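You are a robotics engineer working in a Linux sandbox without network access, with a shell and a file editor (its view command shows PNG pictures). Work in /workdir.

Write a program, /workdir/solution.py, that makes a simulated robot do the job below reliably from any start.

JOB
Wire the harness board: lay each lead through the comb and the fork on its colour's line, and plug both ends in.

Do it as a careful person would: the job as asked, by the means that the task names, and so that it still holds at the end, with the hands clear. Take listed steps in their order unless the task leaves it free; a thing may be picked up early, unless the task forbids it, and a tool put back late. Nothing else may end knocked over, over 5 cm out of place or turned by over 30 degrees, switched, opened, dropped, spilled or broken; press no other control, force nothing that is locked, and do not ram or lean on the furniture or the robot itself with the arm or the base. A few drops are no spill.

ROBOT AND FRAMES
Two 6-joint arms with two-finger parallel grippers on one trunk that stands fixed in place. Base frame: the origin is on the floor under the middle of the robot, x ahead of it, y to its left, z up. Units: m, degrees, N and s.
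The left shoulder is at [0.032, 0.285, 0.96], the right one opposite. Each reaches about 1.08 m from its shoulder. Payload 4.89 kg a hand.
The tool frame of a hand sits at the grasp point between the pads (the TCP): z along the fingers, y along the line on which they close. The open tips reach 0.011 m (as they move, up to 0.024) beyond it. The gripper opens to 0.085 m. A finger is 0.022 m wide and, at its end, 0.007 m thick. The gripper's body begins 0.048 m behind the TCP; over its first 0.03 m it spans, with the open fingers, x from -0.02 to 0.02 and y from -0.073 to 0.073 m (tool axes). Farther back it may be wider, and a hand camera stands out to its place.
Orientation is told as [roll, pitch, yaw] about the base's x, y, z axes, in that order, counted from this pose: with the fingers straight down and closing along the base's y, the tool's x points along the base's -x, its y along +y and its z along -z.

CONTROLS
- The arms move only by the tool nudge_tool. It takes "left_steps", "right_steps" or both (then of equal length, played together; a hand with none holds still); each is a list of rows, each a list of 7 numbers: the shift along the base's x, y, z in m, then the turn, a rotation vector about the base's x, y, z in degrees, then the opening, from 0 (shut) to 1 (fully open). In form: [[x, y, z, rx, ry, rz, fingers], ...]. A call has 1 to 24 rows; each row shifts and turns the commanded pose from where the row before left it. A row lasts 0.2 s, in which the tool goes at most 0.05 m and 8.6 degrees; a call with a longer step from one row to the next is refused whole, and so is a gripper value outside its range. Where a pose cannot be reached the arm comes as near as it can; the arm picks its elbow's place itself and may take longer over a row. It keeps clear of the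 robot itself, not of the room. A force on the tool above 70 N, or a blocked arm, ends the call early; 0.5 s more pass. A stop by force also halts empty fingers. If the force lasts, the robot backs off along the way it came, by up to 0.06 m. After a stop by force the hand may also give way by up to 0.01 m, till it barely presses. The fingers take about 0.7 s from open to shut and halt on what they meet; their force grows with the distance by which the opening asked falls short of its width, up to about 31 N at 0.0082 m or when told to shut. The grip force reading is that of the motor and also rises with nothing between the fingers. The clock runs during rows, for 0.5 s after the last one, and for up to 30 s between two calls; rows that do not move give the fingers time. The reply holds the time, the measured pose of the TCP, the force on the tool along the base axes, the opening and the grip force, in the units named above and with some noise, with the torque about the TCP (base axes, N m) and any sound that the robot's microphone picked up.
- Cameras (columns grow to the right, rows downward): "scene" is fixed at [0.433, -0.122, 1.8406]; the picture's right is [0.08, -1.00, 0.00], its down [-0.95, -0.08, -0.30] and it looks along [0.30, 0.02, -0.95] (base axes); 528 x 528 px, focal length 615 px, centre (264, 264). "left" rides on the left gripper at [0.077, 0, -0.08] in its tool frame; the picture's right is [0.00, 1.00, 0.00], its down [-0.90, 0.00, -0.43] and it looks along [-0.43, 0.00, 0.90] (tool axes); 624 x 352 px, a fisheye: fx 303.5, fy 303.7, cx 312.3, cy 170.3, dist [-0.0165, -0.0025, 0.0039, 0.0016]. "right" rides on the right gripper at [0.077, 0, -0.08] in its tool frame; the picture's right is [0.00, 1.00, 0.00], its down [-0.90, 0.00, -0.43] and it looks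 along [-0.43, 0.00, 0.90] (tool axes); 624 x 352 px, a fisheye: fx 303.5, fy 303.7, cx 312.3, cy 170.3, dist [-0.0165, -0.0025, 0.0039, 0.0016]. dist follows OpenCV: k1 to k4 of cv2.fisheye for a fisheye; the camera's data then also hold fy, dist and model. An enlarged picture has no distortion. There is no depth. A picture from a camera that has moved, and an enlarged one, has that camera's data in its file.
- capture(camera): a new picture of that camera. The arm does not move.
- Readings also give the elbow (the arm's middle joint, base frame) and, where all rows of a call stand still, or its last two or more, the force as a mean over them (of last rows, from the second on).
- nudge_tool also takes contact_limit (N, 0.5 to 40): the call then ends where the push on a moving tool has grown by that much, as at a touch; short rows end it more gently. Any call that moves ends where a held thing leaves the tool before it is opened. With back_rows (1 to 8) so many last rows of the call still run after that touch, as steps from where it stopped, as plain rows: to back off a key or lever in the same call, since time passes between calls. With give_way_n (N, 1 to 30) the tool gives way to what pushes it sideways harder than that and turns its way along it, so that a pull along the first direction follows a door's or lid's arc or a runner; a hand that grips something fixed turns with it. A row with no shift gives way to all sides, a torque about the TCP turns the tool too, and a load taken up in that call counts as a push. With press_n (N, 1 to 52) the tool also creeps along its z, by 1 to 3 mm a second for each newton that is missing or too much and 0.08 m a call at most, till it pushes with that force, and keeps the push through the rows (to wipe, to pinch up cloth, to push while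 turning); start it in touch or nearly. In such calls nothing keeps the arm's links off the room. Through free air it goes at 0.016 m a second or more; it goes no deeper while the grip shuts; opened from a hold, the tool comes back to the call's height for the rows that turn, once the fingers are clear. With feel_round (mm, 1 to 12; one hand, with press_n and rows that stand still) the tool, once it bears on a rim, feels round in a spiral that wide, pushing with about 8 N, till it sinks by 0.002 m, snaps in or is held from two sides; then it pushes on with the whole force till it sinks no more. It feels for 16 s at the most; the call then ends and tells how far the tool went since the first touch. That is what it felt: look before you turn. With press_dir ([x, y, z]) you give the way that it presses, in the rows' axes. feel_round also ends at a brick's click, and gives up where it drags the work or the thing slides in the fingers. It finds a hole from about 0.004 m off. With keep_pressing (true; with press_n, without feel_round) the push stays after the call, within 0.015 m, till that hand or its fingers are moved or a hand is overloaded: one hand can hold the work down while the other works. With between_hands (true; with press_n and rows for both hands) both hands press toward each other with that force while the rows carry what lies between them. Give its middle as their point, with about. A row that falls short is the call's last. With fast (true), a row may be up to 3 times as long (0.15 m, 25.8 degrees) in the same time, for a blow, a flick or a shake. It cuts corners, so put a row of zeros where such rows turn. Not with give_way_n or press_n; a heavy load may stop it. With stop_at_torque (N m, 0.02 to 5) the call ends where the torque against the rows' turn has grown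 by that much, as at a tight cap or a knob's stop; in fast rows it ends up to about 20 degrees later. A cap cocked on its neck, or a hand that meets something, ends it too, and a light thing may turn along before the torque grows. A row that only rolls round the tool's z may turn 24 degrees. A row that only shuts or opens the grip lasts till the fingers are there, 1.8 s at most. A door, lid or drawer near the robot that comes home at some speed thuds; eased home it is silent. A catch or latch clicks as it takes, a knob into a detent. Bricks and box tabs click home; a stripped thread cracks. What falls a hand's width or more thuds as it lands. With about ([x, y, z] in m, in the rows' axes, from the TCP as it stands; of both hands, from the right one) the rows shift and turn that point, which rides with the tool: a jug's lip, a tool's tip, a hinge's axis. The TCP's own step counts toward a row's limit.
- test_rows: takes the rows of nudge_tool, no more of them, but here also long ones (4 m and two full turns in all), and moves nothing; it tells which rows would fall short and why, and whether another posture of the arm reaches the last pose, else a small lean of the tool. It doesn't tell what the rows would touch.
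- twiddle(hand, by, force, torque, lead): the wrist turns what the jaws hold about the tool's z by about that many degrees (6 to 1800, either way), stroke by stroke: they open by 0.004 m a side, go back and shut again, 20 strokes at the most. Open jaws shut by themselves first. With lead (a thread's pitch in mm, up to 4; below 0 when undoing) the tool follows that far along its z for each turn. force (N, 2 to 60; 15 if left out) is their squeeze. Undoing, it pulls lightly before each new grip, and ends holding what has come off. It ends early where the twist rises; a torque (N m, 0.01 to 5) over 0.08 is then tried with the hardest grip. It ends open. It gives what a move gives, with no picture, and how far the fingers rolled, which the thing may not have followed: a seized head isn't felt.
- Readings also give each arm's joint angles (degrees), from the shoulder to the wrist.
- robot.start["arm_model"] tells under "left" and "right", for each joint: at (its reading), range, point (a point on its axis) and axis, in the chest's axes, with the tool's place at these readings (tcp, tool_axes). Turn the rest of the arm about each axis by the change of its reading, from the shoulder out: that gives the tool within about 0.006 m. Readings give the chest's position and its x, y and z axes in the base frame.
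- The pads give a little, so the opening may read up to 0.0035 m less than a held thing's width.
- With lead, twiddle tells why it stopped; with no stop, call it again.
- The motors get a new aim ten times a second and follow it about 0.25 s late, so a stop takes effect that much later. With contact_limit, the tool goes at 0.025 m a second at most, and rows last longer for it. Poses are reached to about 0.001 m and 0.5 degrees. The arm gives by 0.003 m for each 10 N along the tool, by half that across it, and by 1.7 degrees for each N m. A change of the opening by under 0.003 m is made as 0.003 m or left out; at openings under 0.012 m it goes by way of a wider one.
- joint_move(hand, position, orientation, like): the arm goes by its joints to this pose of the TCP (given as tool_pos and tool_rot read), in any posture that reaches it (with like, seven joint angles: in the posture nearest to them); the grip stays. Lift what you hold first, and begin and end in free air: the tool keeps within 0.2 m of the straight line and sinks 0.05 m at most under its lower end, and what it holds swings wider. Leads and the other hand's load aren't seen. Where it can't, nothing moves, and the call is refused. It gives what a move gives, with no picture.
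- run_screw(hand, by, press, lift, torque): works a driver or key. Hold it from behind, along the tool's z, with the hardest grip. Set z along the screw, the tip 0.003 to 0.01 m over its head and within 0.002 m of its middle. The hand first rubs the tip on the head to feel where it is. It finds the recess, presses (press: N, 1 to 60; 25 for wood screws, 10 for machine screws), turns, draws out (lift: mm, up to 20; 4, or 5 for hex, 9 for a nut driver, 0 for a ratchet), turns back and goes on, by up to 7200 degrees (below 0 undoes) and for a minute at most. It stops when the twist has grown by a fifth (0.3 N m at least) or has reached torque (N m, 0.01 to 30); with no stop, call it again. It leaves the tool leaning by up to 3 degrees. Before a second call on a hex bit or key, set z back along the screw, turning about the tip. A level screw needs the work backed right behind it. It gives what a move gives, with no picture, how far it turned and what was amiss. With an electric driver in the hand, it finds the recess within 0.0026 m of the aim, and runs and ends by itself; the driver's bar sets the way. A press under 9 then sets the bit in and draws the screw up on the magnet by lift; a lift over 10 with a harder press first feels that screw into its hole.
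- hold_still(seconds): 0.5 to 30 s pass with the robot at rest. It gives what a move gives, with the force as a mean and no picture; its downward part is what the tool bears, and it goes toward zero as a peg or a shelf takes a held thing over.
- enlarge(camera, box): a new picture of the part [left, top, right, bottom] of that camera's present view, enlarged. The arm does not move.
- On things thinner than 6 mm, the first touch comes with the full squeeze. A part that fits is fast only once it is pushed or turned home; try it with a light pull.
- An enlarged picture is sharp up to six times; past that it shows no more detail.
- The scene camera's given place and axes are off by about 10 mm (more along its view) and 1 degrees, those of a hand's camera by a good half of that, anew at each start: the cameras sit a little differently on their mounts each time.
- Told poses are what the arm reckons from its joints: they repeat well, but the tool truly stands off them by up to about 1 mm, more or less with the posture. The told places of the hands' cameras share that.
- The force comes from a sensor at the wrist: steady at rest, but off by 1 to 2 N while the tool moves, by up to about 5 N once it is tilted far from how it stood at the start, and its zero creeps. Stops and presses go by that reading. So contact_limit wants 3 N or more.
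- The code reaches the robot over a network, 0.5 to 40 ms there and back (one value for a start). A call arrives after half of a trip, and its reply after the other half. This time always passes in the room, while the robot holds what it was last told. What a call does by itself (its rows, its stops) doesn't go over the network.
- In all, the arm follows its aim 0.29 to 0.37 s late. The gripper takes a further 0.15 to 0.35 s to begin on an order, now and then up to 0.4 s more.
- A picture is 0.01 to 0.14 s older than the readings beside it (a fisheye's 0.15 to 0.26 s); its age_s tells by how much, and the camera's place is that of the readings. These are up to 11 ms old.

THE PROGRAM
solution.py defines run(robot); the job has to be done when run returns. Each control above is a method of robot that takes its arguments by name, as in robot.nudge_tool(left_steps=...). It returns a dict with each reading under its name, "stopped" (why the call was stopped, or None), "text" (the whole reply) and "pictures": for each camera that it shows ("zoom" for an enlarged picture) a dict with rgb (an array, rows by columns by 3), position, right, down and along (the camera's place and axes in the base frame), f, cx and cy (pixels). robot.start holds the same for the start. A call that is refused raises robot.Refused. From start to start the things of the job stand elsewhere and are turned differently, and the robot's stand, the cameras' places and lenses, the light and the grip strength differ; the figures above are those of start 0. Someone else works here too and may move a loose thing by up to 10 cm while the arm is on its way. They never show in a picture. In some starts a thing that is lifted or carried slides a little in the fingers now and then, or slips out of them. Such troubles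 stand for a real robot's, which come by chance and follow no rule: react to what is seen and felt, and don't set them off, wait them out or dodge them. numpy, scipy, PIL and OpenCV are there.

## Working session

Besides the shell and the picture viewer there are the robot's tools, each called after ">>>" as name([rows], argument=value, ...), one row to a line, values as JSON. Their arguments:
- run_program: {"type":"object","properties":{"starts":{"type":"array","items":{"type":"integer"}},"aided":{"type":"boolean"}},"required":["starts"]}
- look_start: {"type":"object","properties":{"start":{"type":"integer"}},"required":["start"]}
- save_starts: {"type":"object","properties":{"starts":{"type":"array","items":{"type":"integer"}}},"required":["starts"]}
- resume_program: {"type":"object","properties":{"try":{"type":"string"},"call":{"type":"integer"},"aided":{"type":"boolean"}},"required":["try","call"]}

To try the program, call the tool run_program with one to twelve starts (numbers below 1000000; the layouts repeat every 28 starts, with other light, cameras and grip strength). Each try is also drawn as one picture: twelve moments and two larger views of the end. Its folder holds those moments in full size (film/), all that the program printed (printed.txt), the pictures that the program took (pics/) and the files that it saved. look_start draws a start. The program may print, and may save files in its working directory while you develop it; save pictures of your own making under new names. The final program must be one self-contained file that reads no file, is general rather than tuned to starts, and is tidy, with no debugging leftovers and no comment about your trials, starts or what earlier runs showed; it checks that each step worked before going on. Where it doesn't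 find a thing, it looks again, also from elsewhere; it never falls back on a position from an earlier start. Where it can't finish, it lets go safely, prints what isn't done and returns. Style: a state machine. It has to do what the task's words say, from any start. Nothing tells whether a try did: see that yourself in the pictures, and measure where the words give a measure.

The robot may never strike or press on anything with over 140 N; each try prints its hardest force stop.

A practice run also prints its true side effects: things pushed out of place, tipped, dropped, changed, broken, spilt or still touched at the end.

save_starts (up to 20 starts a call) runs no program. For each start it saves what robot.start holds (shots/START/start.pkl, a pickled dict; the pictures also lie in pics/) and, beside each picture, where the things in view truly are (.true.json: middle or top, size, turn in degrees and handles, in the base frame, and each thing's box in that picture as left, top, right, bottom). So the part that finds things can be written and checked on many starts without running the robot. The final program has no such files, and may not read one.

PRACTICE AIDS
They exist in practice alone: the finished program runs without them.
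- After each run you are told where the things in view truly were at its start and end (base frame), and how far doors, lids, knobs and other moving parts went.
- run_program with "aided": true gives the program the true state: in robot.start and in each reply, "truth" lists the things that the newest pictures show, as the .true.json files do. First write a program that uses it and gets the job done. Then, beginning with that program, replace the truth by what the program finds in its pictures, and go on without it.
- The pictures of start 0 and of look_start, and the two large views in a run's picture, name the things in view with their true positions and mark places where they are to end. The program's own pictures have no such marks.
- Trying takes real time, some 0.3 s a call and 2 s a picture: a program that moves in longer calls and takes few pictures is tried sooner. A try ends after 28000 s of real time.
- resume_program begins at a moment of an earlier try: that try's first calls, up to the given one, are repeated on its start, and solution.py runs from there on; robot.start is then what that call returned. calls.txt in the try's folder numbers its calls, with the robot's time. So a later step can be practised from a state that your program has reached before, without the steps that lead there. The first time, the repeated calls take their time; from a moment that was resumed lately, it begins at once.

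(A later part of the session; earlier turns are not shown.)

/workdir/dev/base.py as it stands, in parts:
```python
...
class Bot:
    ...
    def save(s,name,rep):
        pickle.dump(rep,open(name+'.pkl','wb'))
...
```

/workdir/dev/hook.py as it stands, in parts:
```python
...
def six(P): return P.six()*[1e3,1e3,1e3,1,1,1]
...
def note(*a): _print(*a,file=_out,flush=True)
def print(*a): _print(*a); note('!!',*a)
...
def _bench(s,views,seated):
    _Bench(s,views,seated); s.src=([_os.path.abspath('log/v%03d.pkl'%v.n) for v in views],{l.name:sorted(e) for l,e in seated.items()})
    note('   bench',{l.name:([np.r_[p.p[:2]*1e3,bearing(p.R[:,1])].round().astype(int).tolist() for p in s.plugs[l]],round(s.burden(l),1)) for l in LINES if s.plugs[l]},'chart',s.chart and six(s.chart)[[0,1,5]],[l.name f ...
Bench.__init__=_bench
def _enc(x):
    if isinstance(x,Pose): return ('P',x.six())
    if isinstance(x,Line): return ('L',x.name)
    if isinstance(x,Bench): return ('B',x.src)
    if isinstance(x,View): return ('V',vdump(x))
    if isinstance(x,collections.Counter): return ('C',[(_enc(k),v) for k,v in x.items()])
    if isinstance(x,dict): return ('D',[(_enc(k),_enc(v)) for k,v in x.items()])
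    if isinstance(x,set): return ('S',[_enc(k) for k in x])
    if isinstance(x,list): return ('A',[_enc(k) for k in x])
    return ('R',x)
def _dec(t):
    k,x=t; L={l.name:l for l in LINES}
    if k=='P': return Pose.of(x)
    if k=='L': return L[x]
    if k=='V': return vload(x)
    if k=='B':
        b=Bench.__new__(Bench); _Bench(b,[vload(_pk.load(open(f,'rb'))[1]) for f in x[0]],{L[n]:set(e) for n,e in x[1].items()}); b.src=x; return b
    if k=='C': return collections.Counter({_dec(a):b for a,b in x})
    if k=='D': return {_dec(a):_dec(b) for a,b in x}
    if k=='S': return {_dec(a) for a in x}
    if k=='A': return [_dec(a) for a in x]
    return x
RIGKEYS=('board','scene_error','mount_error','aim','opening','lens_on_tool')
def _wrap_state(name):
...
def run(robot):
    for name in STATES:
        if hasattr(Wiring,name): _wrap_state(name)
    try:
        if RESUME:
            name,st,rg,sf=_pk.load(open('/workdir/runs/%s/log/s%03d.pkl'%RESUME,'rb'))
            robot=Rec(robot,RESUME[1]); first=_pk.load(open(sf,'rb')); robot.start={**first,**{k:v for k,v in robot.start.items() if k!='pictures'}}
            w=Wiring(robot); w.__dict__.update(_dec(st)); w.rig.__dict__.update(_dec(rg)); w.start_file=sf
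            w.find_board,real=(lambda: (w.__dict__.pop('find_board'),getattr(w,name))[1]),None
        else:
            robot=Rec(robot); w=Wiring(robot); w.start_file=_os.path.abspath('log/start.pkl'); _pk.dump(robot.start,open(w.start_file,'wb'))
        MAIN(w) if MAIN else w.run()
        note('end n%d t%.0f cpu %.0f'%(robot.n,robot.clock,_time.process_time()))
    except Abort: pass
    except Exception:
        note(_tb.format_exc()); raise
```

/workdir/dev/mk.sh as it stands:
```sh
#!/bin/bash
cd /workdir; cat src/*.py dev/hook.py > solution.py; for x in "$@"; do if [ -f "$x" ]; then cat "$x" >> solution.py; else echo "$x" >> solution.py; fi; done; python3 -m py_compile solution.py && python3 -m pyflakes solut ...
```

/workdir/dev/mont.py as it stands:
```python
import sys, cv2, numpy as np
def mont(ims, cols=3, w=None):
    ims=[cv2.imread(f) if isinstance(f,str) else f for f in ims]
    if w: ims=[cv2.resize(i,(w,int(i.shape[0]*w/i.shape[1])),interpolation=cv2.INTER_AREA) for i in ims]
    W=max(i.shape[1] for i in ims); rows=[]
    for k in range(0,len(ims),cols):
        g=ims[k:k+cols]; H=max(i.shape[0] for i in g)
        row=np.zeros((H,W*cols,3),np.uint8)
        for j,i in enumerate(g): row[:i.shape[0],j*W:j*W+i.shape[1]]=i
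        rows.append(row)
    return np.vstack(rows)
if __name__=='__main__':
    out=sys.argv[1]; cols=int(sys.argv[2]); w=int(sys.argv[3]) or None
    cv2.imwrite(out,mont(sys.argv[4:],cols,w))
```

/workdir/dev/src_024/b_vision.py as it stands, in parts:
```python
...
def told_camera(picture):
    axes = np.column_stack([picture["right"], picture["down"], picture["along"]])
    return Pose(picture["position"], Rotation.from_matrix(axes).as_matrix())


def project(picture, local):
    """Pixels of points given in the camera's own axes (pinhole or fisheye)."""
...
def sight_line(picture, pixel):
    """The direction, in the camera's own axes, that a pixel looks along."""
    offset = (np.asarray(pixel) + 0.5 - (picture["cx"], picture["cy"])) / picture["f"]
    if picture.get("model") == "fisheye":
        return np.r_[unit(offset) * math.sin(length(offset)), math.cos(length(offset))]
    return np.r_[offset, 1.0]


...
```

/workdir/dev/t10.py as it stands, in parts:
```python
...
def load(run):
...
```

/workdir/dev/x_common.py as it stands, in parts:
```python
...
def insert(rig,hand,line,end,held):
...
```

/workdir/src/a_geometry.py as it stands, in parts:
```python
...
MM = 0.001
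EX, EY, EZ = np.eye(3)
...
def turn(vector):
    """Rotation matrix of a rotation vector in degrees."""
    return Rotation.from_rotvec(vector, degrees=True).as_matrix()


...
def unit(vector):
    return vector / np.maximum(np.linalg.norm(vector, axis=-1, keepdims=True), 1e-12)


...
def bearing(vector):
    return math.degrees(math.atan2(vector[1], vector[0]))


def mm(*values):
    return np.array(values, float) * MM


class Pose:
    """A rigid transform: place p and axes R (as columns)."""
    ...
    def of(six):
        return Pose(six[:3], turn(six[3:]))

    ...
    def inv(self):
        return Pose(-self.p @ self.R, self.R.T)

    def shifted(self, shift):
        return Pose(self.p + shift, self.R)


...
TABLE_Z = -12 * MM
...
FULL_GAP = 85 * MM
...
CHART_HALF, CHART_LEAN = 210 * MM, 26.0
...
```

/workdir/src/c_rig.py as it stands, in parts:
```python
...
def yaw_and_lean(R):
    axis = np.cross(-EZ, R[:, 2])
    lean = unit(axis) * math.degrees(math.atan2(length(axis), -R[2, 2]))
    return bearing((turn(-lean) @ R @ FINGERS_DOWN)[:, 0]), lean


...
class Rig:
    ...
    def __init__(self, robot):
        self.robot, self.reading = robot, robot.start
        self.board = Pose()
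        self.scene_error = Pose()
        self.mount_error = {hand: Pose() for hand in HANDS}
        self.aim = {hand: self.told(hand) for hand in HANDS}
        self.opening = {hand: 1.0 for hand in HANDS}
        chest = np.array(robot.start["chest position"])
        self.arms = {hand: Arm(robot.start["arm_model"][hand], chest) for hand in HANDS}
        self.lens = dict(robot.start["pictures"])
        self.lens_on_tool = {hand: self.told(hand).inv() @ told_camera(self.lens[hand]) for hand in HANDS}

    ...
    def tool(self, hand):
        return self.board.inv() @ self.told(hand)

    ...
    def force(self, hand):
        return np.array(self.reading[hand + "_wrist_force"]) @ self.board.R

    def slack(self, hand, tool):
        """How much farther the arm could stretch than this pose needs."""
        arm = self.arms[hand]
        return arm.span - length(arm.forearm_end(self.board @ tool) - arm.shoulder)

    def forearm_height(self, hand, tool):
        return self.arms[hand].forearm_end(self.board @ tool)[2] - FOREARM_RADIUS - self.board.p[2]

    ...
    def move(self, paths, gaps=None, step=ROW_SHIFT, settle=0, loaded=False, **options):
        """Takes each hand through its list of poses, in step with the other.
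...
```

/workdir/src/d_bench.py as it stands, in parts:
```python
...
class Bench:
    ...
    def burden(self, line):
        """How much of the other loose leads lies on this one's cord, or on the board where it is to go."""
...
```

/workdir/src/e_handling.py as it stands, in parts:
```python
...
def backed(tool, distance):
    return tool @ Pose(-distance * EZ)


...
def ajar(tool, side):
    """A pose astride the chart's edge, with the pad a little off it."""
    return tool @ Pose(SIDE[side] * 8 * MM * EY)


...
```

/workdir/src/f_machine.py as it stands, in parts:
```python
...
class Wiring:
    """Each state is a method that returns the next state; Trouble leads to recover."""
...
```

View /workdir/view/a.png

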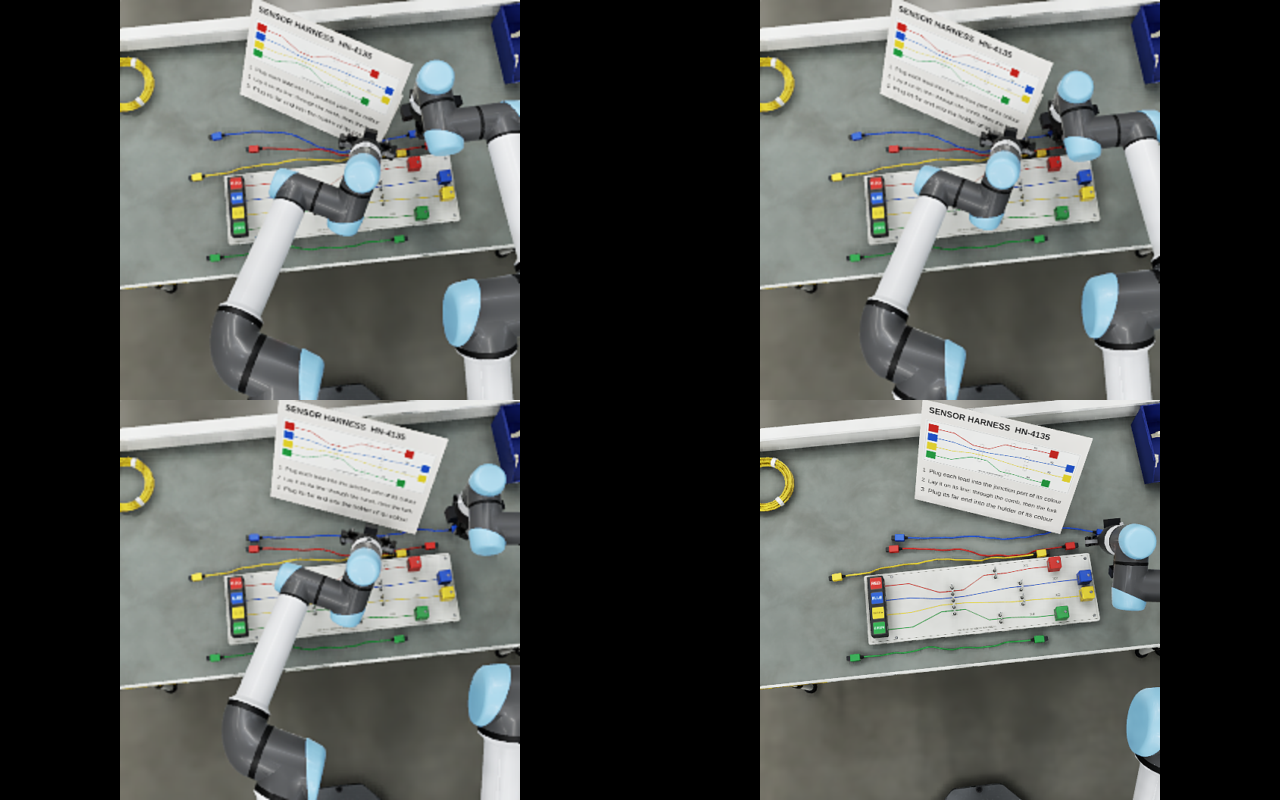

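```bash
cd /workdir; python3 - <<'E'
import re
p='dev/hook.py'; s=open(p).read()
s=s.replace("    if isinstance(x,list): return ('A',[_enc(k) for k in x])\n","    if isinstance(x,list): return ('A',[_enc(k) for k in x])\n    if isinstance(x,tuple): return ('T',[_enc(k) for k in x])\n")
s=s.replace("    if k=='A': return [_dec(a) for a in x]\n","    if k=='A': return [_dec(a) for a in x]\n    if k=='T': return tuple(_dec(a) for a in x)\n")
s=s.replace("log/s%03d.pkl'%RESUME,'rb'))","log/s%03d.pkl'%RESUME[:2],'rb')); name=RESUME[2] if len(RESUME)>2 else name")
s=s.replace("round(s.burden(l),1))","round(float(s.burden(l)),1))")
s+='''
def snap(rig,tag,cams=('left','right')):
    for c in cams:
        pic=rig.robot.capture(camera=c)['pictures'][c]
        cv2.imwrite('snap_%03d_%s_%s.png'%(rig.robot.n,tag,c),pic['rgb'][...,::-1])
'''
open(p,'w').write(s)
E
cat > dev/x10.py <<'E'
RESUME=('026_start5',137,'unsnag')
STOP=lambda name,w: name in ('survey','recover')
ABORT=100
_st=Wiring.straddle
def _straddle(s,hand,tool,side):
    ready = backed(ajar(tool, side), 70 * MM)
    s.move({hand: [ready.shifted(40 * MM * EZ), ready]}, {hand: FULL_GAP},settle=2)
    snap(s.rig,'ready')
    s.rig.move({hand: [ajar(tool, side)]}, step=5 * MM, contact_limit=8)
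    note('stop',six(tool),yaw_and_lean(tool.R),s.rig.slack(hand,tool),s.rig.forearm_height(hand,tool))
    snap(s.rig,'astride')
    _m=s.move
    def m(*a,**k):
        _m(*a,**k); note('   left F',s.rig.force('left'),s.rig.tool('left').p*1e3)
        if k.get('loaded'): snap(s.rig,'pull')
    s.move=m
Wiring.straddle=_straddle
DRAW_STROKE=10*MM
E
bash dev/mk.sh dev/x10.py; python3 -c "
import json
d=json.load(open('shots/5/pics/000_scene.true.json')) if __import__('os').path.exists('shots/5/pics/000_scene.true.json') else None
print(d if d is None else [x for x in (d if isinstance(d,list) else d.get('things',d)) if 'chart' in str(x)])"; ls shots/5 shots/5/*
```

```text
[]
shots/5/start.pkl

shots/5:
pics
start.pkl

shots/5/pics:
000_left.json
000_left.png
000_left.true.json
000_right.json
000_right.png
000_right.true.json
000_scene.json
000_scene.png
000_scene.true.json
```

>>> resume_program(try="026_start5", call=137)

```text
start 5: the program crashed; ended at 213 s after 32 calls; force stops 0; side effects: none; picture: runs/027_start5/film.png
truly, at the start (base frame, m): sensor lead middle [0.943, -0.073, 0.743]; lead plug middle [0.942, 0.171, 0.747], turned 0.0 degrees; lead plug middle [0.944, -0.318, 0.747], turned -180.0 degrees; sensor lead middle [1.002, -0.056, 0.745]; lead plug middle [0.98, 0.225, 0.747], turned 5.0 degrees; lead plug middle [1.028, -0.335, 0.748], turned 178.0 degrees; sensor lead middle [0.898, 0.051, 0.743]; lead plug middle [0.878, 0.333, 0.747], turned 4.0 degrees; lead plug middle [0.918, -0.23, 0.747], turned -176.0 degrees; sensor lead middle [0.652, 0.053, 0.743]; lead plug middle [0.653, 0.298, 0.747], turned 0.0 degrees; lead plug middle [0.651, -0.191, 0.747], turned 180.0 degrees
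truly, at the end (base frame, m): sensor lead middle [0.911, -0.069, 0.743]; lead plug middle [0.942, 0.173, 0.747], turned -2.0 degrees; lead plug middle [0.899, -0.312, 0.747], turned -179.0 degrees; sensor lead middle [0.947, -0.055, 0.744]; lead plug middle [0.979, 0.223, 0.747], turned -13.0 degrees; lead plug middle [0.942, -0.331, 0.747], turned 168.0 degrees; sensor lead middle [0.89, 0.052, 0.743]; lead plug middle [0.878, 0.333, 0.747], turned 4.0 degrees; lead plug middle [0.887, -0.23, 0.747], turned -178.0 degrees; sensor lead middle [0.652, 0.053, 0.743]; lead plug middle [0.653, 0.298, 0.747], turned 0.0 degrees; lead plug middle [0.651, -0.191, 0.747], turned 180.0 degrees; wiring chart middle [1.099, -0.065, 0.873], turned -110.0 degrees; harness clip middle [1.129, -0.596, 0.752], turned -20.0 degrees; parts bin middle [1.15, -0.62, 0.79], turned -88.0 degrees; harness clip middle [1.21, -0.618, 0.752], turned -82.0 degrees
Traceback (most recent call last):
  File "solution.py", line 1964, in run
    MAIN(w) if MAIN else w.run()
                         ~~~~~^^
  File "solution.py", line 1289, in run
    state = state()
  File "solution.py", line 1931, in g
    _pk.dump((name,_enc({k:v for k,v in s.__dict__.items() if k!='rig'}),_enc({k:getattr(s.rig,k) for k in RIGKEYS}),s.start_file),open('log/s%03d.pkl'%n,'wb'))
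    ~~~~~~~~^^^^^^^^^^^^^^^^^^^^^^^^^^^^^^^^^^^^^^^^^^^^^^^^^^^^^^^^^^^^^^^^^^^^^^^^^^^^^^^^^^^^^^^^^^^^^^^^^^^^^^^^^^^^^^^^^^^^^^^^^^^^^^^^^^^^^^^^^^^^^^^^^^^^
AttributeError: Can't get local object '_straddle.<locals>.m'
```

```bash
cd /workdir; cut -c1-200 runs/027_start5/out.txt | head -50; ls runs/027_start5/snap*; python3 -c "
from PIL import Image
import glob
fs=sorted(glob.glob('runs/027_start5/snap*'))[:10]
ims=[Image.open(f) for f in fs]
w,h=ims[0].size
o=Image.new('RGB',(2*w,5*h))
for k,i in enumerate(ims): o.paste(i,((k%2)*w,(k//2)*h))
o.save('view/a.png')"
```

```text
== n137 t0 unsnag blue
== n137 t0 draw_out blue
       mv n138 r [ 161.  -223.    36.4] err [-1.7 -0.1  1.4] F [ 0.5 -0.   0.7] gap 24.8
       mv n139 r [ 162.8 -223.2   16.7] err [ 0.3 -0.3 -0.3] F [0.6 0.1 0.7] gap 24.8
       mv n140 r [ 162.9 -223.4   16.9] err [ 0.1 -0.2  0.2] F [0.6 0.1 0.9] gap 18.5
       mv n141 l [114.3 -81.3  91.8] err [-0.3 -0.6  0.5] F [ 1.5  1.2 -0.7] gap 84.8
     n144 stopped in row 15 (left hand): the force on the tool changed by as much as was asked; the  | None
       mv n144 l [151.9 -92.6  36.7] err [-0.8  1.   2.8] F [ 1.8  1.  -1.1] gap 84.8
stop [155.3 -86.   33.9  23.8 143.3  -7.5] (-18.82193558529309, array([-11.3, -33.1,   0. ])) 0.0069114561256551355 0.10910169358483535
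       mv n147 r [ 162.7 -223.    21.7] err [-0.1  0.1 -0.2] F [0.6 0.3 0.1] gap 17.9
   left F [ 1.4  0.6 -0.8] [151.1 -92.4  36.9]
       mv n148 r [ 162.5 -233.1   22. ] err [-0.3  0.   0.1] F [-0.1  1.7  0. ] gap 17.9
   left F [ 1.4  0.2 -1. ] [151.  -92.6  36.8]
       mv n151 r [ 162.3 -239.6   21.3] err [-0.5  3.5 -0.6] F [-0.7  9.9 -0.4] gap 17.9
   left F [ 3.1 -7.6 -0.2] [150.3 -95.4  37.4]
       mv n154 r [ 162.5 -253.1   22.1] err [-0.3  0.   0.2] F [-0.2  0.8 -0.1] gap 17.9
   left F [ 1.6  1.  -1.2] [151.4 -92.2  36.9]
       mv n157 r [ 162.3 -262.6   22.1] err [-0.6  0.5  0.2] F [0.4 1.5 0. ] gap 17.9
   left F [ 1.5  0.9 -1. ] [151.4 -92.2  36.7]
       mv n160 r [ 162.2 -272.3   21.7] err [-0.7  0.8 -0.2] F [0.6 1.4 0.3] gap 17.9
   left F [ 1.6  1.1 -1.1] [151.4 -92.2  36.7]
       mv n163 r [ 162.6 -282.7   22. ] err [-0.3  0.4  0.1] F [ 0.4  1.  -0.2] gap 17.9
   left F [ 1.7  1.  -1.1] [151.4 -92.3  36.7]
       mv n166 r [ 162.6 -282.5   18. ] err [0.  0.2 0. ] F [0.7 0.5 0. ] gap 17.9
       mv n167 r [ 162.6 -282.5   18.1] err [-0.  -0.   0.1] F [0.4 0.2 0.6] gap 26.0
       mv n168 r [ 162.7 -282.5   84.6] err [-0.2  0.2 -0.4] F [ 0.2  0.5 -0.2] gap 26.0
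       mv n169 l [113.4 -79.2 133.9] err [-0.  -0.1 -0.1] F [ 2.2  1.  -1. ] gap 84.8
== n169 t213 survey blue
Traceback (most recent call last):
  File "solution.py", line 1964, in run
    MAIN(w) if MAIN else w.run()
                         ~~~~~^^
  File "solution.py", line 1289, in run
    state = state()
  File "solution.py", line 1931, in g
    _pk.dump((name,_enc({k:v for k,v in s.__dict__.items() if k!='rig'}),_enc({k:getattr(s.rig,k) for k in RIGKEYS}),s.start_file),open('log/s%03d.pkl'%n,'wb'))
    ~~~~~~~~^^^^^^^^^^^^^^^^^^^^^^^^^^^^^^^^^^^^^^^^^^^^^^^^^^^^^^^^^^^^^^^^^^^^^^^^^^^^^^^^^^^^^^^^^^^^^^^^^^^^^^^^^^^^^^^^^^^^^^^^^^^^^^^^^^^^^^^^^^^^^^^^^^^^
AttributeError: Can't get local object '_straddle.<locals>.m'

runs/027_start5/snap_142_ready_left.png
runs/027_start5/snap_143_ready_right.png
runs/027_start5/snap_145_astride_left.png
runs/027_start5/snap_146_astride_right.png
runs/027_start5/snap_149_pull_left.png
runs/027_start5/snap_150_pull_right.png
runs/027_start5/snap_152_pull_left.png
runs/027_start5/snap_153_pull_right.png
runs/027_start5/snap_155_pull_left.png
runs/027_start5/snap_156_pull_right.png
runs/027_start5/snap_158_pull_left.png
runs/027_start5/snap_159_pull_right.png
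runs/027_start5/snap_161_pull_left.png
runs/027_start5/snap_162_pull_right.png
runs/027_start5/snap_164_pull_left.png
runs/027_start5/snap_165_pull_right.png
```

View /workdir/view/a.png

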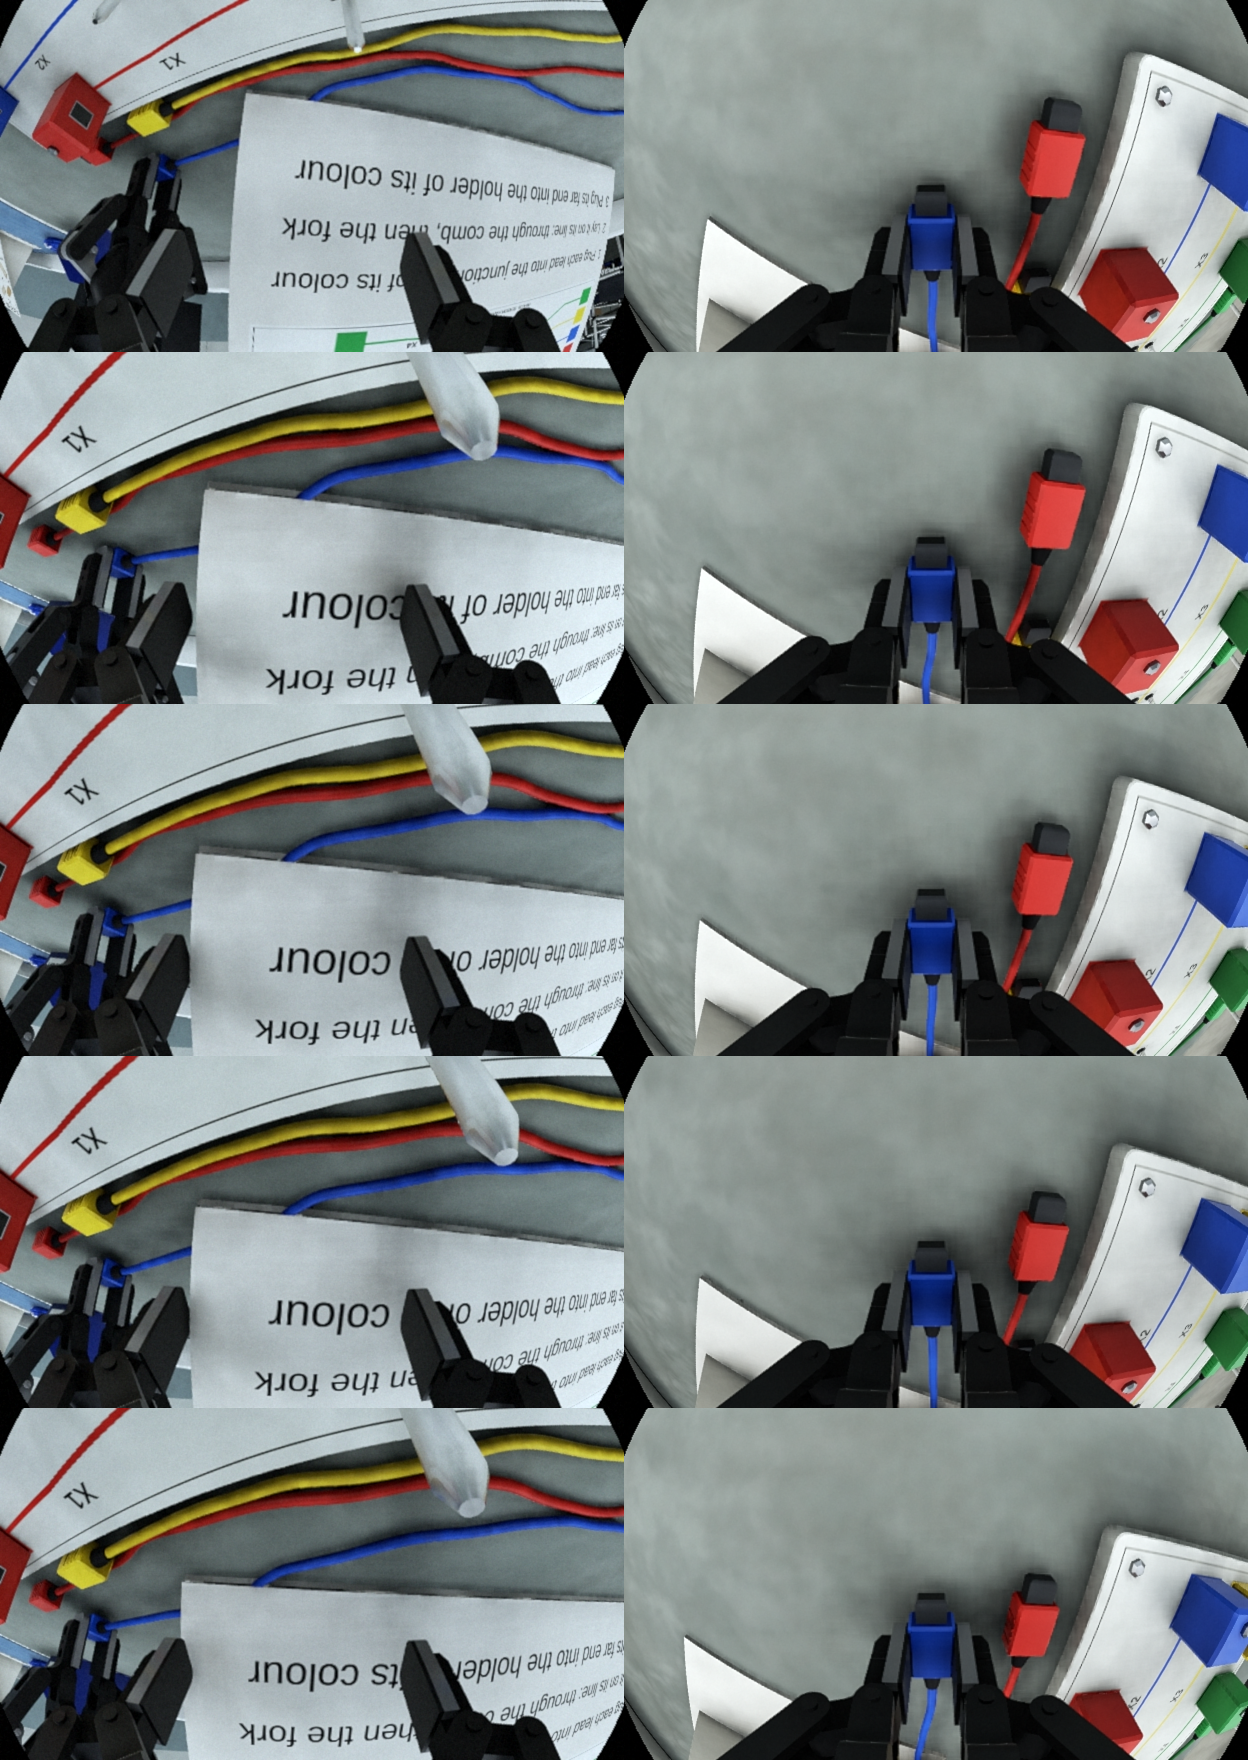

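```bash
cd /workdir; cat dev/lib.py; cat dev/t10.py | head -40; ls runs/027_start5/pics | head; sed -n 1,60p src/b_vision.py
```

```text
import glob
for _f in sorted(glob.glob('/workdir/src/*.py')): exec(compile(open(_f).read(),_f,'exec'))
import sys, pickle, json
sys.path.insert(0,'/workdir/dev')
from mont import mont
np.set_printoptions(precision=2,suppress=True,linewidth=200)
import sys; sys.path.insert(0,'/workdir/dev')
from lib import *
def load(run):
    d='/workdir/runs/'+run+'/log/'
    st=pickle.load(open(d+'start.pkl','rb'))
    name,_,rg,_=pickle.load(open(d+'s024.pkl','rb'))
    class R: start=st
    rig=Rig(R); rig.board=Pose.of(dict((k[1],v) for k,v in rg[1])['board'][1])
    vs=[]
    for k in range(16,25):
        name,(pic,cam,f),tools=pickle.load(open(f'{d}v{k:03d}.pkl','rb')); vs.append(View(pic,Pose.of(cam),f))
    return rig,Bench(vs,{l:set() for l in LINES})
def wrist1(rig,hand,tool):
    a=rig.arms[hand]; t=rig.board@tool
    wrist=t.p-a.tool*t.R[:,2]-a.shoulder
    heading=math.radians(bearing(wrist))-math.asin(np.clip(a.offset/length(wrist[:2]),-1,1))
    across=np.array([-math.sin(heading),math.cos(heading),0]); link=unit(np.cross(t.R[:,2],across))
    return rig.board.inv()(wrist-a.wrist_link*link+a.shoulder)
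def search(rig,relief,hand,corner,outward,hook,gap,overlap=18*MM):
    back=np.cross(outward,EZ)*np.sign(outward[1]); out=[]
    tip=24*MM-13*MM*(gap/FULL_GAP)**2
    for h in mm(50,60,70,80,90):
        edge=corner*(1,1,0)+(TABLE_Z+h)*EZ+back*h*math.tan(math.radians(26))
        for lean in range(30,66,5):
            way=back*math.cos(math.radians(hook))-outward*math.sin(math.radians(hook))
            R=attitude(bearing(way),lean*np.cross(way,EZ))
            side=np.sign(R[:,1]@outward)
            tool=Pose(edge-R@np.array([0,side*(gap/2-6*MM),tip-overlap]),R)
            P=tool(hand_points(gap)); P=P[P[:,0]<95*MM]
            cl=relief.clearance(P) if len(P) else 1
            w=wrist1(rig,hand,tool)[2]
            out.append((round(rig.slack(hand,tool)*1e3),lean,h*1e3,round(cl*1e3),round(w*1e3)))
    return sorted([o for o in out if o[3]>8 and o[4]>108],reverse=True)[:3]
if __name__=='__main__':
  for run,near in (('025_start3','left'),('025_start5','right')):
    rig,bench=load(run); relief=bench.relief(None,[]); far=HANDS[near=='left']
    r,l=bench.card_foot; c,f=(l,r) if near=='left' else (r,l)
    outward=unit(c-f)
    for hook,gap in ((30,.05),(40,.05),(30,.085),(45,.085)): print(run,'near',hook,gap,search(rig,relief,near,c,outward,hook,gap,22*MM))
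    pivot=c+0.707*(f-c)
162_zoom.json
162_zoom.png
168_left.json
168_left.png
169_right.json
169_right.png
172_left.json
172_left.png
173_right.json
173_right.png


# --------------------------------------------------------------------------
# Pictures
# --------------------------------------------------------------------------

def told_camera(picture):
    axes = np.column_stack([picture["right"], picture["down"], picture["along"]])
    return Pose(picture["position"], Rotation.from_matrix(axes).as_matrix())


def project(picture, local):
    """Pixels of points given in the camera's own axes (pinhole or fisheye)."""
    x, y, z = np.moveaxis(local, -1, 0)
    if picture.get("model") == "fisheye":
        radius = np.maximum(np.hypot(x, y), 1e-9)
        angle = np.arctan2(radius, z)
        gain = angle * np.polyval([*picture["dist"][::-1], 1.0], angle ** 2) / radius
    else:
        gain = 1.0 / np.maximum(z, 1e-3)
    return np.stack([picture["f"] * x * gain + picture["cx"],
                     picture.get("fy", picture["f"]) * y * gain + picture["cy"]], axis=-1) - 0.5


def sight_line(picture, pixel):
    """The direction, in the camera's own axes, that a pixel looks along."""
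    offset = (np.asarray(pixel) + 0.5 - (picture["cx"], picture["cy"])) / picture["f"]
    if picture.get("model") == "fisheye":
        return np.r_[unit(offset) * math.sin(length(offset)), math.cos(length(offset))]
    return np.r_[offset, 1.0]


def sample(image, pixels):
    return cv2.remap(image, pixels[..., 0].astype(np.float32), pixels[..., 1].astype(np.float32),
                     cv2.INTER_LINEAR, borderMode=cv2.BORDER_REPLICATE)


def colour_channels(rgb):
    """How red, blue, yellow, green, white and dark each pixel is."""
    r, g, b = np.moveaxis(rgb.astype(np.float32), -1, 0)
    return np.stack([r - np.maximum(g, b), b - np.maximum(r, g), np.minimum(r, g) - b,
                     g - np.maximum(r, b), rgb.min(axis=-1), 255 - (r + g + b) / 3])


def colour_masks(rgb):
    """For each of the four colours, the pixels that plainly have it."""
    chroma = colour_channels(rgb)[:4]
    return (chroma > 0.27 * rgb.max(axis=-1) + 6) & (chroma >= chroma.max(axis=0))


def disc(radius):
    size = 2 * max(1, round(radius)) + 1
    return cv2.getStructuringElement(cv2.MORPH_ELLIPSE, (size, size))


def morph(mask, operation, radius):
    return cv2.morphologyEx(mask.astype(np.uint8), operation, disc(radius)) > 0


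class View:
```

```bash
cd /workdir; cat > dev/t12.py <<'E'
import sys; sys.path.insert(0,'/workdir/dev')
from lib import *
fs=sorted(glob.glob('/workdir/runs/027_start5/pics/*_left.json')); print(fs[:4])
name,_,rg,_=pickle.load(open('/workdir/runs/026_start5/log/s137.pkl','rb')); rg=dict((k[1],v) for k,v in rg[1])
board=Pose.of(rg['board'][1]); me=Pose.of(dict((k[1],v) for k,v in rg['mount_error'][1])['left'][1]); print(me.six())
pic=json.load(open(fs[1])); print({k:v for k,v in pic.items()})
rgb=cv2.imread(fs[1].replace('.json','.png'))[...,::-1]
cam=board.inv()@told_camera(pic)
def hit(px,z):
    d=cam.R@sight_line(pic,px); return cam.p+d*(z-cam.p[2])/d[2]
c=hit((205,137),TABLE_Z+3*MM); e=hit((600,183),TABLE_Z+3*MM); print(c*1e3,e*1e3,bearing(e-c)-90)
chart=Pose(mm(225.5,67.5,-12),turn(-30.8*EZ)); print(chart(-CHART_HALF*EY)*1e3, chart.inv()(c)*1e3, chart.inv()(e)*1e3, cam.p*1e3)
img=np.ascontiguousarray(rgb)
for ch,col in ((chart,(255,0,0)),(Pose(c+CHART_HALF*unit(e-c)-3*MM*EZ,turn((bearing(e-c)-90)*EZ)),(0,255,0))):
  P=np.array([(0,y,0) for y in np.linspace(-.21,.21,60)]+[(h*math.tan(math.radians(26)),-.21,h) for h in np.linspace(0,.12,25)])
  for u,v in project(pic,cam.inv()(ch(P))): cv2.circle(img,(int(u),int(v)),1,col,-1)
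cv2.imwrite('/workdir/view/a.png',cv2.resize(img[...,::-1],None,fx=2,fy=2))
E
python3 dev/t12.py; python3 -c "
import json,glob
for f in sorted(glob.glob('/workdir/shots/*/pics/000_scene.true.json'))[:30]:
    d=json.load(open(f)); t=d if isinstance(d,list) else d.get('things',d)
    x=[x for x in t if 'chart' in str(x)]
    if x: print(f,x); break
"
```

```text
['/workdir/runs/027_start5/pics/168_left.json', '/workdir/runs/027_start5/pics/172_left.json', '/workdir/runs/027_start5/pics/176_left.json', '/workdir/runs/027_start5/pics/179_left.json']
[-0.    0.01  0.    0.15  0.12 -0.01]
{'position': [0.8284, -0.1068, 0.8077], 'right': [0.3196, 0.9475, -0.0042], 'down': [0.4678, -0.154, 0.8704], 'along': [0.824, -0.2801, -0.4925], 'f': 303.5, 'cx': 312.3, 'cy': 170.3, 'fy': 303.7, 'dist': [-0.0165, -0.0025, 0.0039, 0.0016], 'model': 'fisheye', 'age_s': 0.228}
[ 122.29 -125.69   -9.  ] [243.44  96.98  -9.  ] -28.550829860663782
[ 117.97 -112.88  -12.  ] [  10.26 -218.79    3.  ] [ 0.31 34.51  3.  ] [ 49.27 -57.09  56.97]
```

View /workdir/view/a.png

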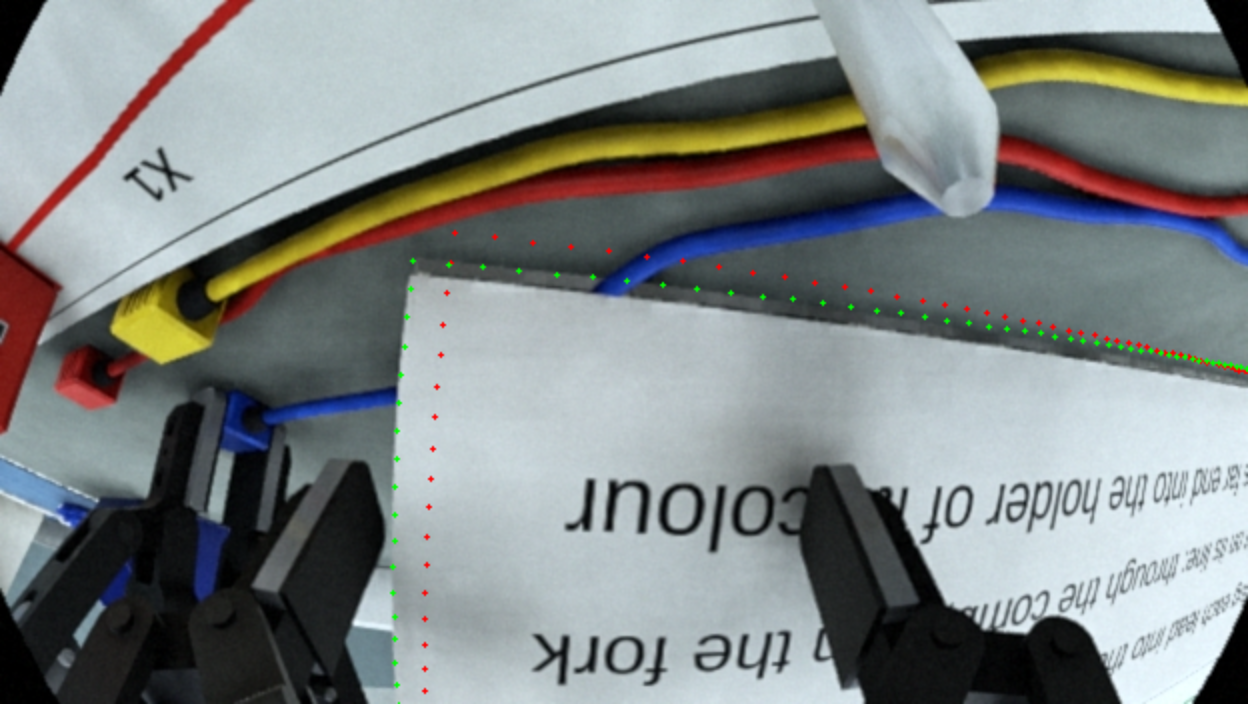

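```bash
cd /workdir; cat >> dev/t12.py <<'E'
pic=json.load(open(fs[0])); cam=board.inv()@told_camera(pic)
c=hit((247,92),TABLE_Z+3*MM); e=hit((500,135),TABLE_Z+3*MM); print('ready',c*1e3,e*1e3,bearing(e-c)-90,chart.inv()(c)*1e3)
rgb=cv2.imread(fs[0].replace('.json','.png'))
img=np.ascontiguousarray(rgb)
for ch,col in ((chart,(0,0,255)),(Pose(c+CHART_HALF*unit(e-c)-3*MM*EZ,turn((bearing(e-c)-90)*EZ)),(0,255,0))):
  P=np.array([(0,y,0) for y in np.linspace(-.21,.21,60)]+[(h*math.tan(math.radians(26)),-.21,h) for h in np.linspace(0,.12,25)])
  for u,v in project(pic,cam.inv()(ch(P))): cv2.circle(img,(int(u),int(v)),1,col,-1)
cv2.imwrite('/workdir/view/a.png',cv2.resize(img,None,fx=2,fy=2))
E
python3 dev/t12.py | tail -1; sed -n 60,215p src/b_vision.py
```

```text
ready [ 117.05 -120.49   -9.  ] [210.82  38.44  -9.  ] -30.541822386291166 [   3.1  -217.01    3.  ]
class View:
    """A picture with its camera's pose, and the corners of its hand's fingers, in the board frame."""

    def __init__(self, picture, camera, fingers=None):
        self.picture, self.camera, self.fingers = picture, camera, fingers
        self.rgb = np.ascontiguousarray(picture["rgb"])
        self.channels = colour_channels(self.rgb)
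        self.masks = colour_masks(self.rgb)

    def pixels(self, points, camera=None):
        return project(self.picture, (camera or self.camera).inv()(points))

    def shows(self, pixels, margin=2):
        rows, columns = self.rgb.shape[:2]
        return np.all((pixels > margin) & (pixels < np.array([columns, rows]) - 1 - margin), axis=-1)

    def scale(self, points):
        """Pixels per metre at these points."""
        return self.picture["f"] / np.linalg.norm(points - self.camera.p, axis=-1)

    def hidden(self):
        """The pixels that the blocks on the board and the camera's own fingers cover."""
        hidden = np.zeros(self.rgb.shape[:2], np.uint8)
        for corners in [box_corners(low - 1.5 * MM, high + 1.5 * MM) for low, high in BLOCKS] + (self.fingers or []):
            if self.camera.inv()(corners)[:, 2].min() > 0.01:
                cv2.fillConvexPoly(hidden, cv2.convexHull(np.round(self.pixels(corners)).astype(np.int32)), 255)
        return hidden

    def on_plane(self, pixel, z):
        """The point at height z that a pixel looks at."""
        ray = self.camera.R @ sight_line(self.picture, pixel)
        return self.camera.p + ray * (z - self.camera.p[2]) / ray[2]

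    def blobs(self, channel, radius):
        """Middles and areas of the patches of a colour that hold a disc of this radius."""
        mask = morph(morph(self.masks[channel], cv2.MORPH_CLOSE, radius * 0.8), cv2.MORPH_OPEN, radius)
        _, _, stats, middles = cv2.connectedComponentsWithStats(mask.astype(np.uint8))
        return list(zip(middles[1:], stats[1:, cv2.CC_STAT_AREA]))

    def profiles(self, channel, pixels, normals, offsets):
        return sample(self.channels[channel], pixels[:, None] + offsets[None, :, None] * normals[:, None])


def stripe_offsets(profiles, offsets, contrast):
    """Middle of the single stripe in each profile, and whether there is one."""
    base = np.maximum(profiles[:, 0], profiles[:, -1])[:, None]
    rise = profiles.max(axis=1, keepdims=True) - base
    weight = np.clip(profiles - base - 0.4 * rise, 0, None)
    single = (np.diff((weight > 0).astype(int), axis=1) == 1).sum(axis=1) == 1
    return weight @ offsets / np.maximum(weight.sum(axis=1), 1e-6), single & (rise[:, 0] > contrast)


def edge_offsets(profiles, offsets, contrast):
    """Where a colour ends for the last time in each profile, and whether it does."""
    profiles = np.maximum(profiles, 0)
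    count, size = profiles.shape
    rows = np.arange(count)
    near = max(2, round(3.0 / (offsets[1] - offsets[0])))
    inside = profiles > np.maximum(0.3 * profiles.max(axis=1, keepdims=True), 0.6 * contrast)
    last = size - 1 - np.argmax(inside[:, ::-1], axis=1)
    window = np.clip(last[:, None] + np.arange(-near, near + 1), 0, size - 1)
    fall = np.clip(-np.diff(profiles[rows[:, None], window], axis=1), 0, None)
    weight = np.clip(fall - 0.3 * fall.max(axis=1, keepdims=True), 0, None)
    middles = (offsets[window[:, 1:]] + offsets[window[:, :-1]]) / 2
    found = inside.any(axis=1) & (last < size - 2) & (fall.sum(axis=1) > 0.6 * contrast)
    return (weight * middles).sum(axis=1) / np.maximum(weight.sum(axis=1), 1e-6), found


def match_marks(view, reach):
    """The board's marks as found within reach of where the view expects them."""
    matches = []
    for marks in MARKS:
        if marks.channel >= WHITE and reach > 2.5 * MM:
            continue
        pixels = view.pixels(marks.points)
        keep = view.shows(pixels, 6) & (unit(view.camera.p - marks.points) @ marks.facing > 0.4)
        if not keep.any():
            continue
        points, pixels = marks.points[keep], pixels[keep]
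        tangents = unit(view.pixels(points + MM * marks.tangents[keep]) - pixels)
        normals = np.column_stack([-tangents[:, 1], tangents[:, 0]])
        half = (reach + (marks.width or 0) * 0.8) * view.scale(points).mean() + 2
        offsets = np.arange(-half, half, 0.5)
        profiles = view.profiles(marks.channel, pixels, normals, offsets)
        if marks.width:
            shift, found = stripe_offsets(profiles, offsets, 25 if marks.channel < WHITE else 12)
        else:
            shift, found = edge_offsets(profiles, offsets, 40)
        matches.append(np.c_[points, pixels + normals * shift[:, None], normals][found])
    return np.concatenate(matches) if matches else np.zeros((0, 7))


def align_view(view, reaches, sigma):
    """Moves the view's camera until the board's marks fit; gives the number that do."""
    start, x, good = view.camera, np.zeros(6), 0
    for reach in reaches:
        found = match_marks(view, reach)
        if len(found) < 12:
            view.camera = start
            return 0
        points, pixels, normals = found[:, :3], found[:, 3:5], found[:, 5:]

        def residuals(six):
            return ((view.pixels(points, start @ Pose.of(six)) - pixels) * normals).sum(axis=1)

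        x = robust_fit(residuals, x, sigma, max(0.4, 0.2 * reach * view.scale(points).mean()))
        view.camera = start @ Pose.of(x)
        good = int((np.abs(residuals(x)) < 0.7).sum())
    return good


def block_blobs(view, distance):
    """For each colour, the pixels that may be the middle of its label or holder."""
    scale = view.picture["f"] / distance
    return [[middle for middle, area in view.blobs(line.channel, 7 * MM * scale)
             if (15 * MM * scale) ** 2 < area < (65 * MM * scale) ** 2] for line in LINES]


def pair_blocks(view, blobs, within):
    """Pairs the labels and holders with the nearest blobs of their colour."""
    pairs = []
    for line, middles in zip(LINES, blobs):
        for point in (line.label, line.holder):
            misses = [length(middle - view.pixels(point)) / view.scale(point) for middle in middles]
            if misses and min(misses) < within:
                pairs.append((point, middles[int(np.argmin(misses))]))
    return pairs


def align_to_blocks(view, pairs, sigma):
    start = view.camera
    points, pixels = map(np.array, zip(*pairs))
    x = np.zeros(6)
    for scale in (20 * MM, 4 * MM):
        x = robust_fit(lambda six: (view.pixels(points, start @ Pose.of(six)) - pixels).ravel(),
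                       x, sigma, scale * view.scale(points).mean())
    view.camera = start @ Pose.of(x)


def acquire(view, distance):
    """Aligns a view whose camera pose is only roughly known; gives the number of marks that fit."""
    pairs = pair_blocks(view, block_blobs(view, distance), 70 * MM)
    if len(pairs) < 3:
        return 0
    sigma = spread(0.03, 1.5)
    align_to_blocks(view, pairs, sigma)
    return align_view(view, mm(7, 5, 3, 2, 1.2, 0.8), sigma)


def board_guesses(picture, distance):
    """Poses of the level board (base frame) that fit the coloured blocks in a picture, the likeliest first.

    The wiring chart shows the same pattern smaller, which makes it seem to lie far below any bench.
    """
    told = told_camera(picture)
    view = View(picture, told)
```

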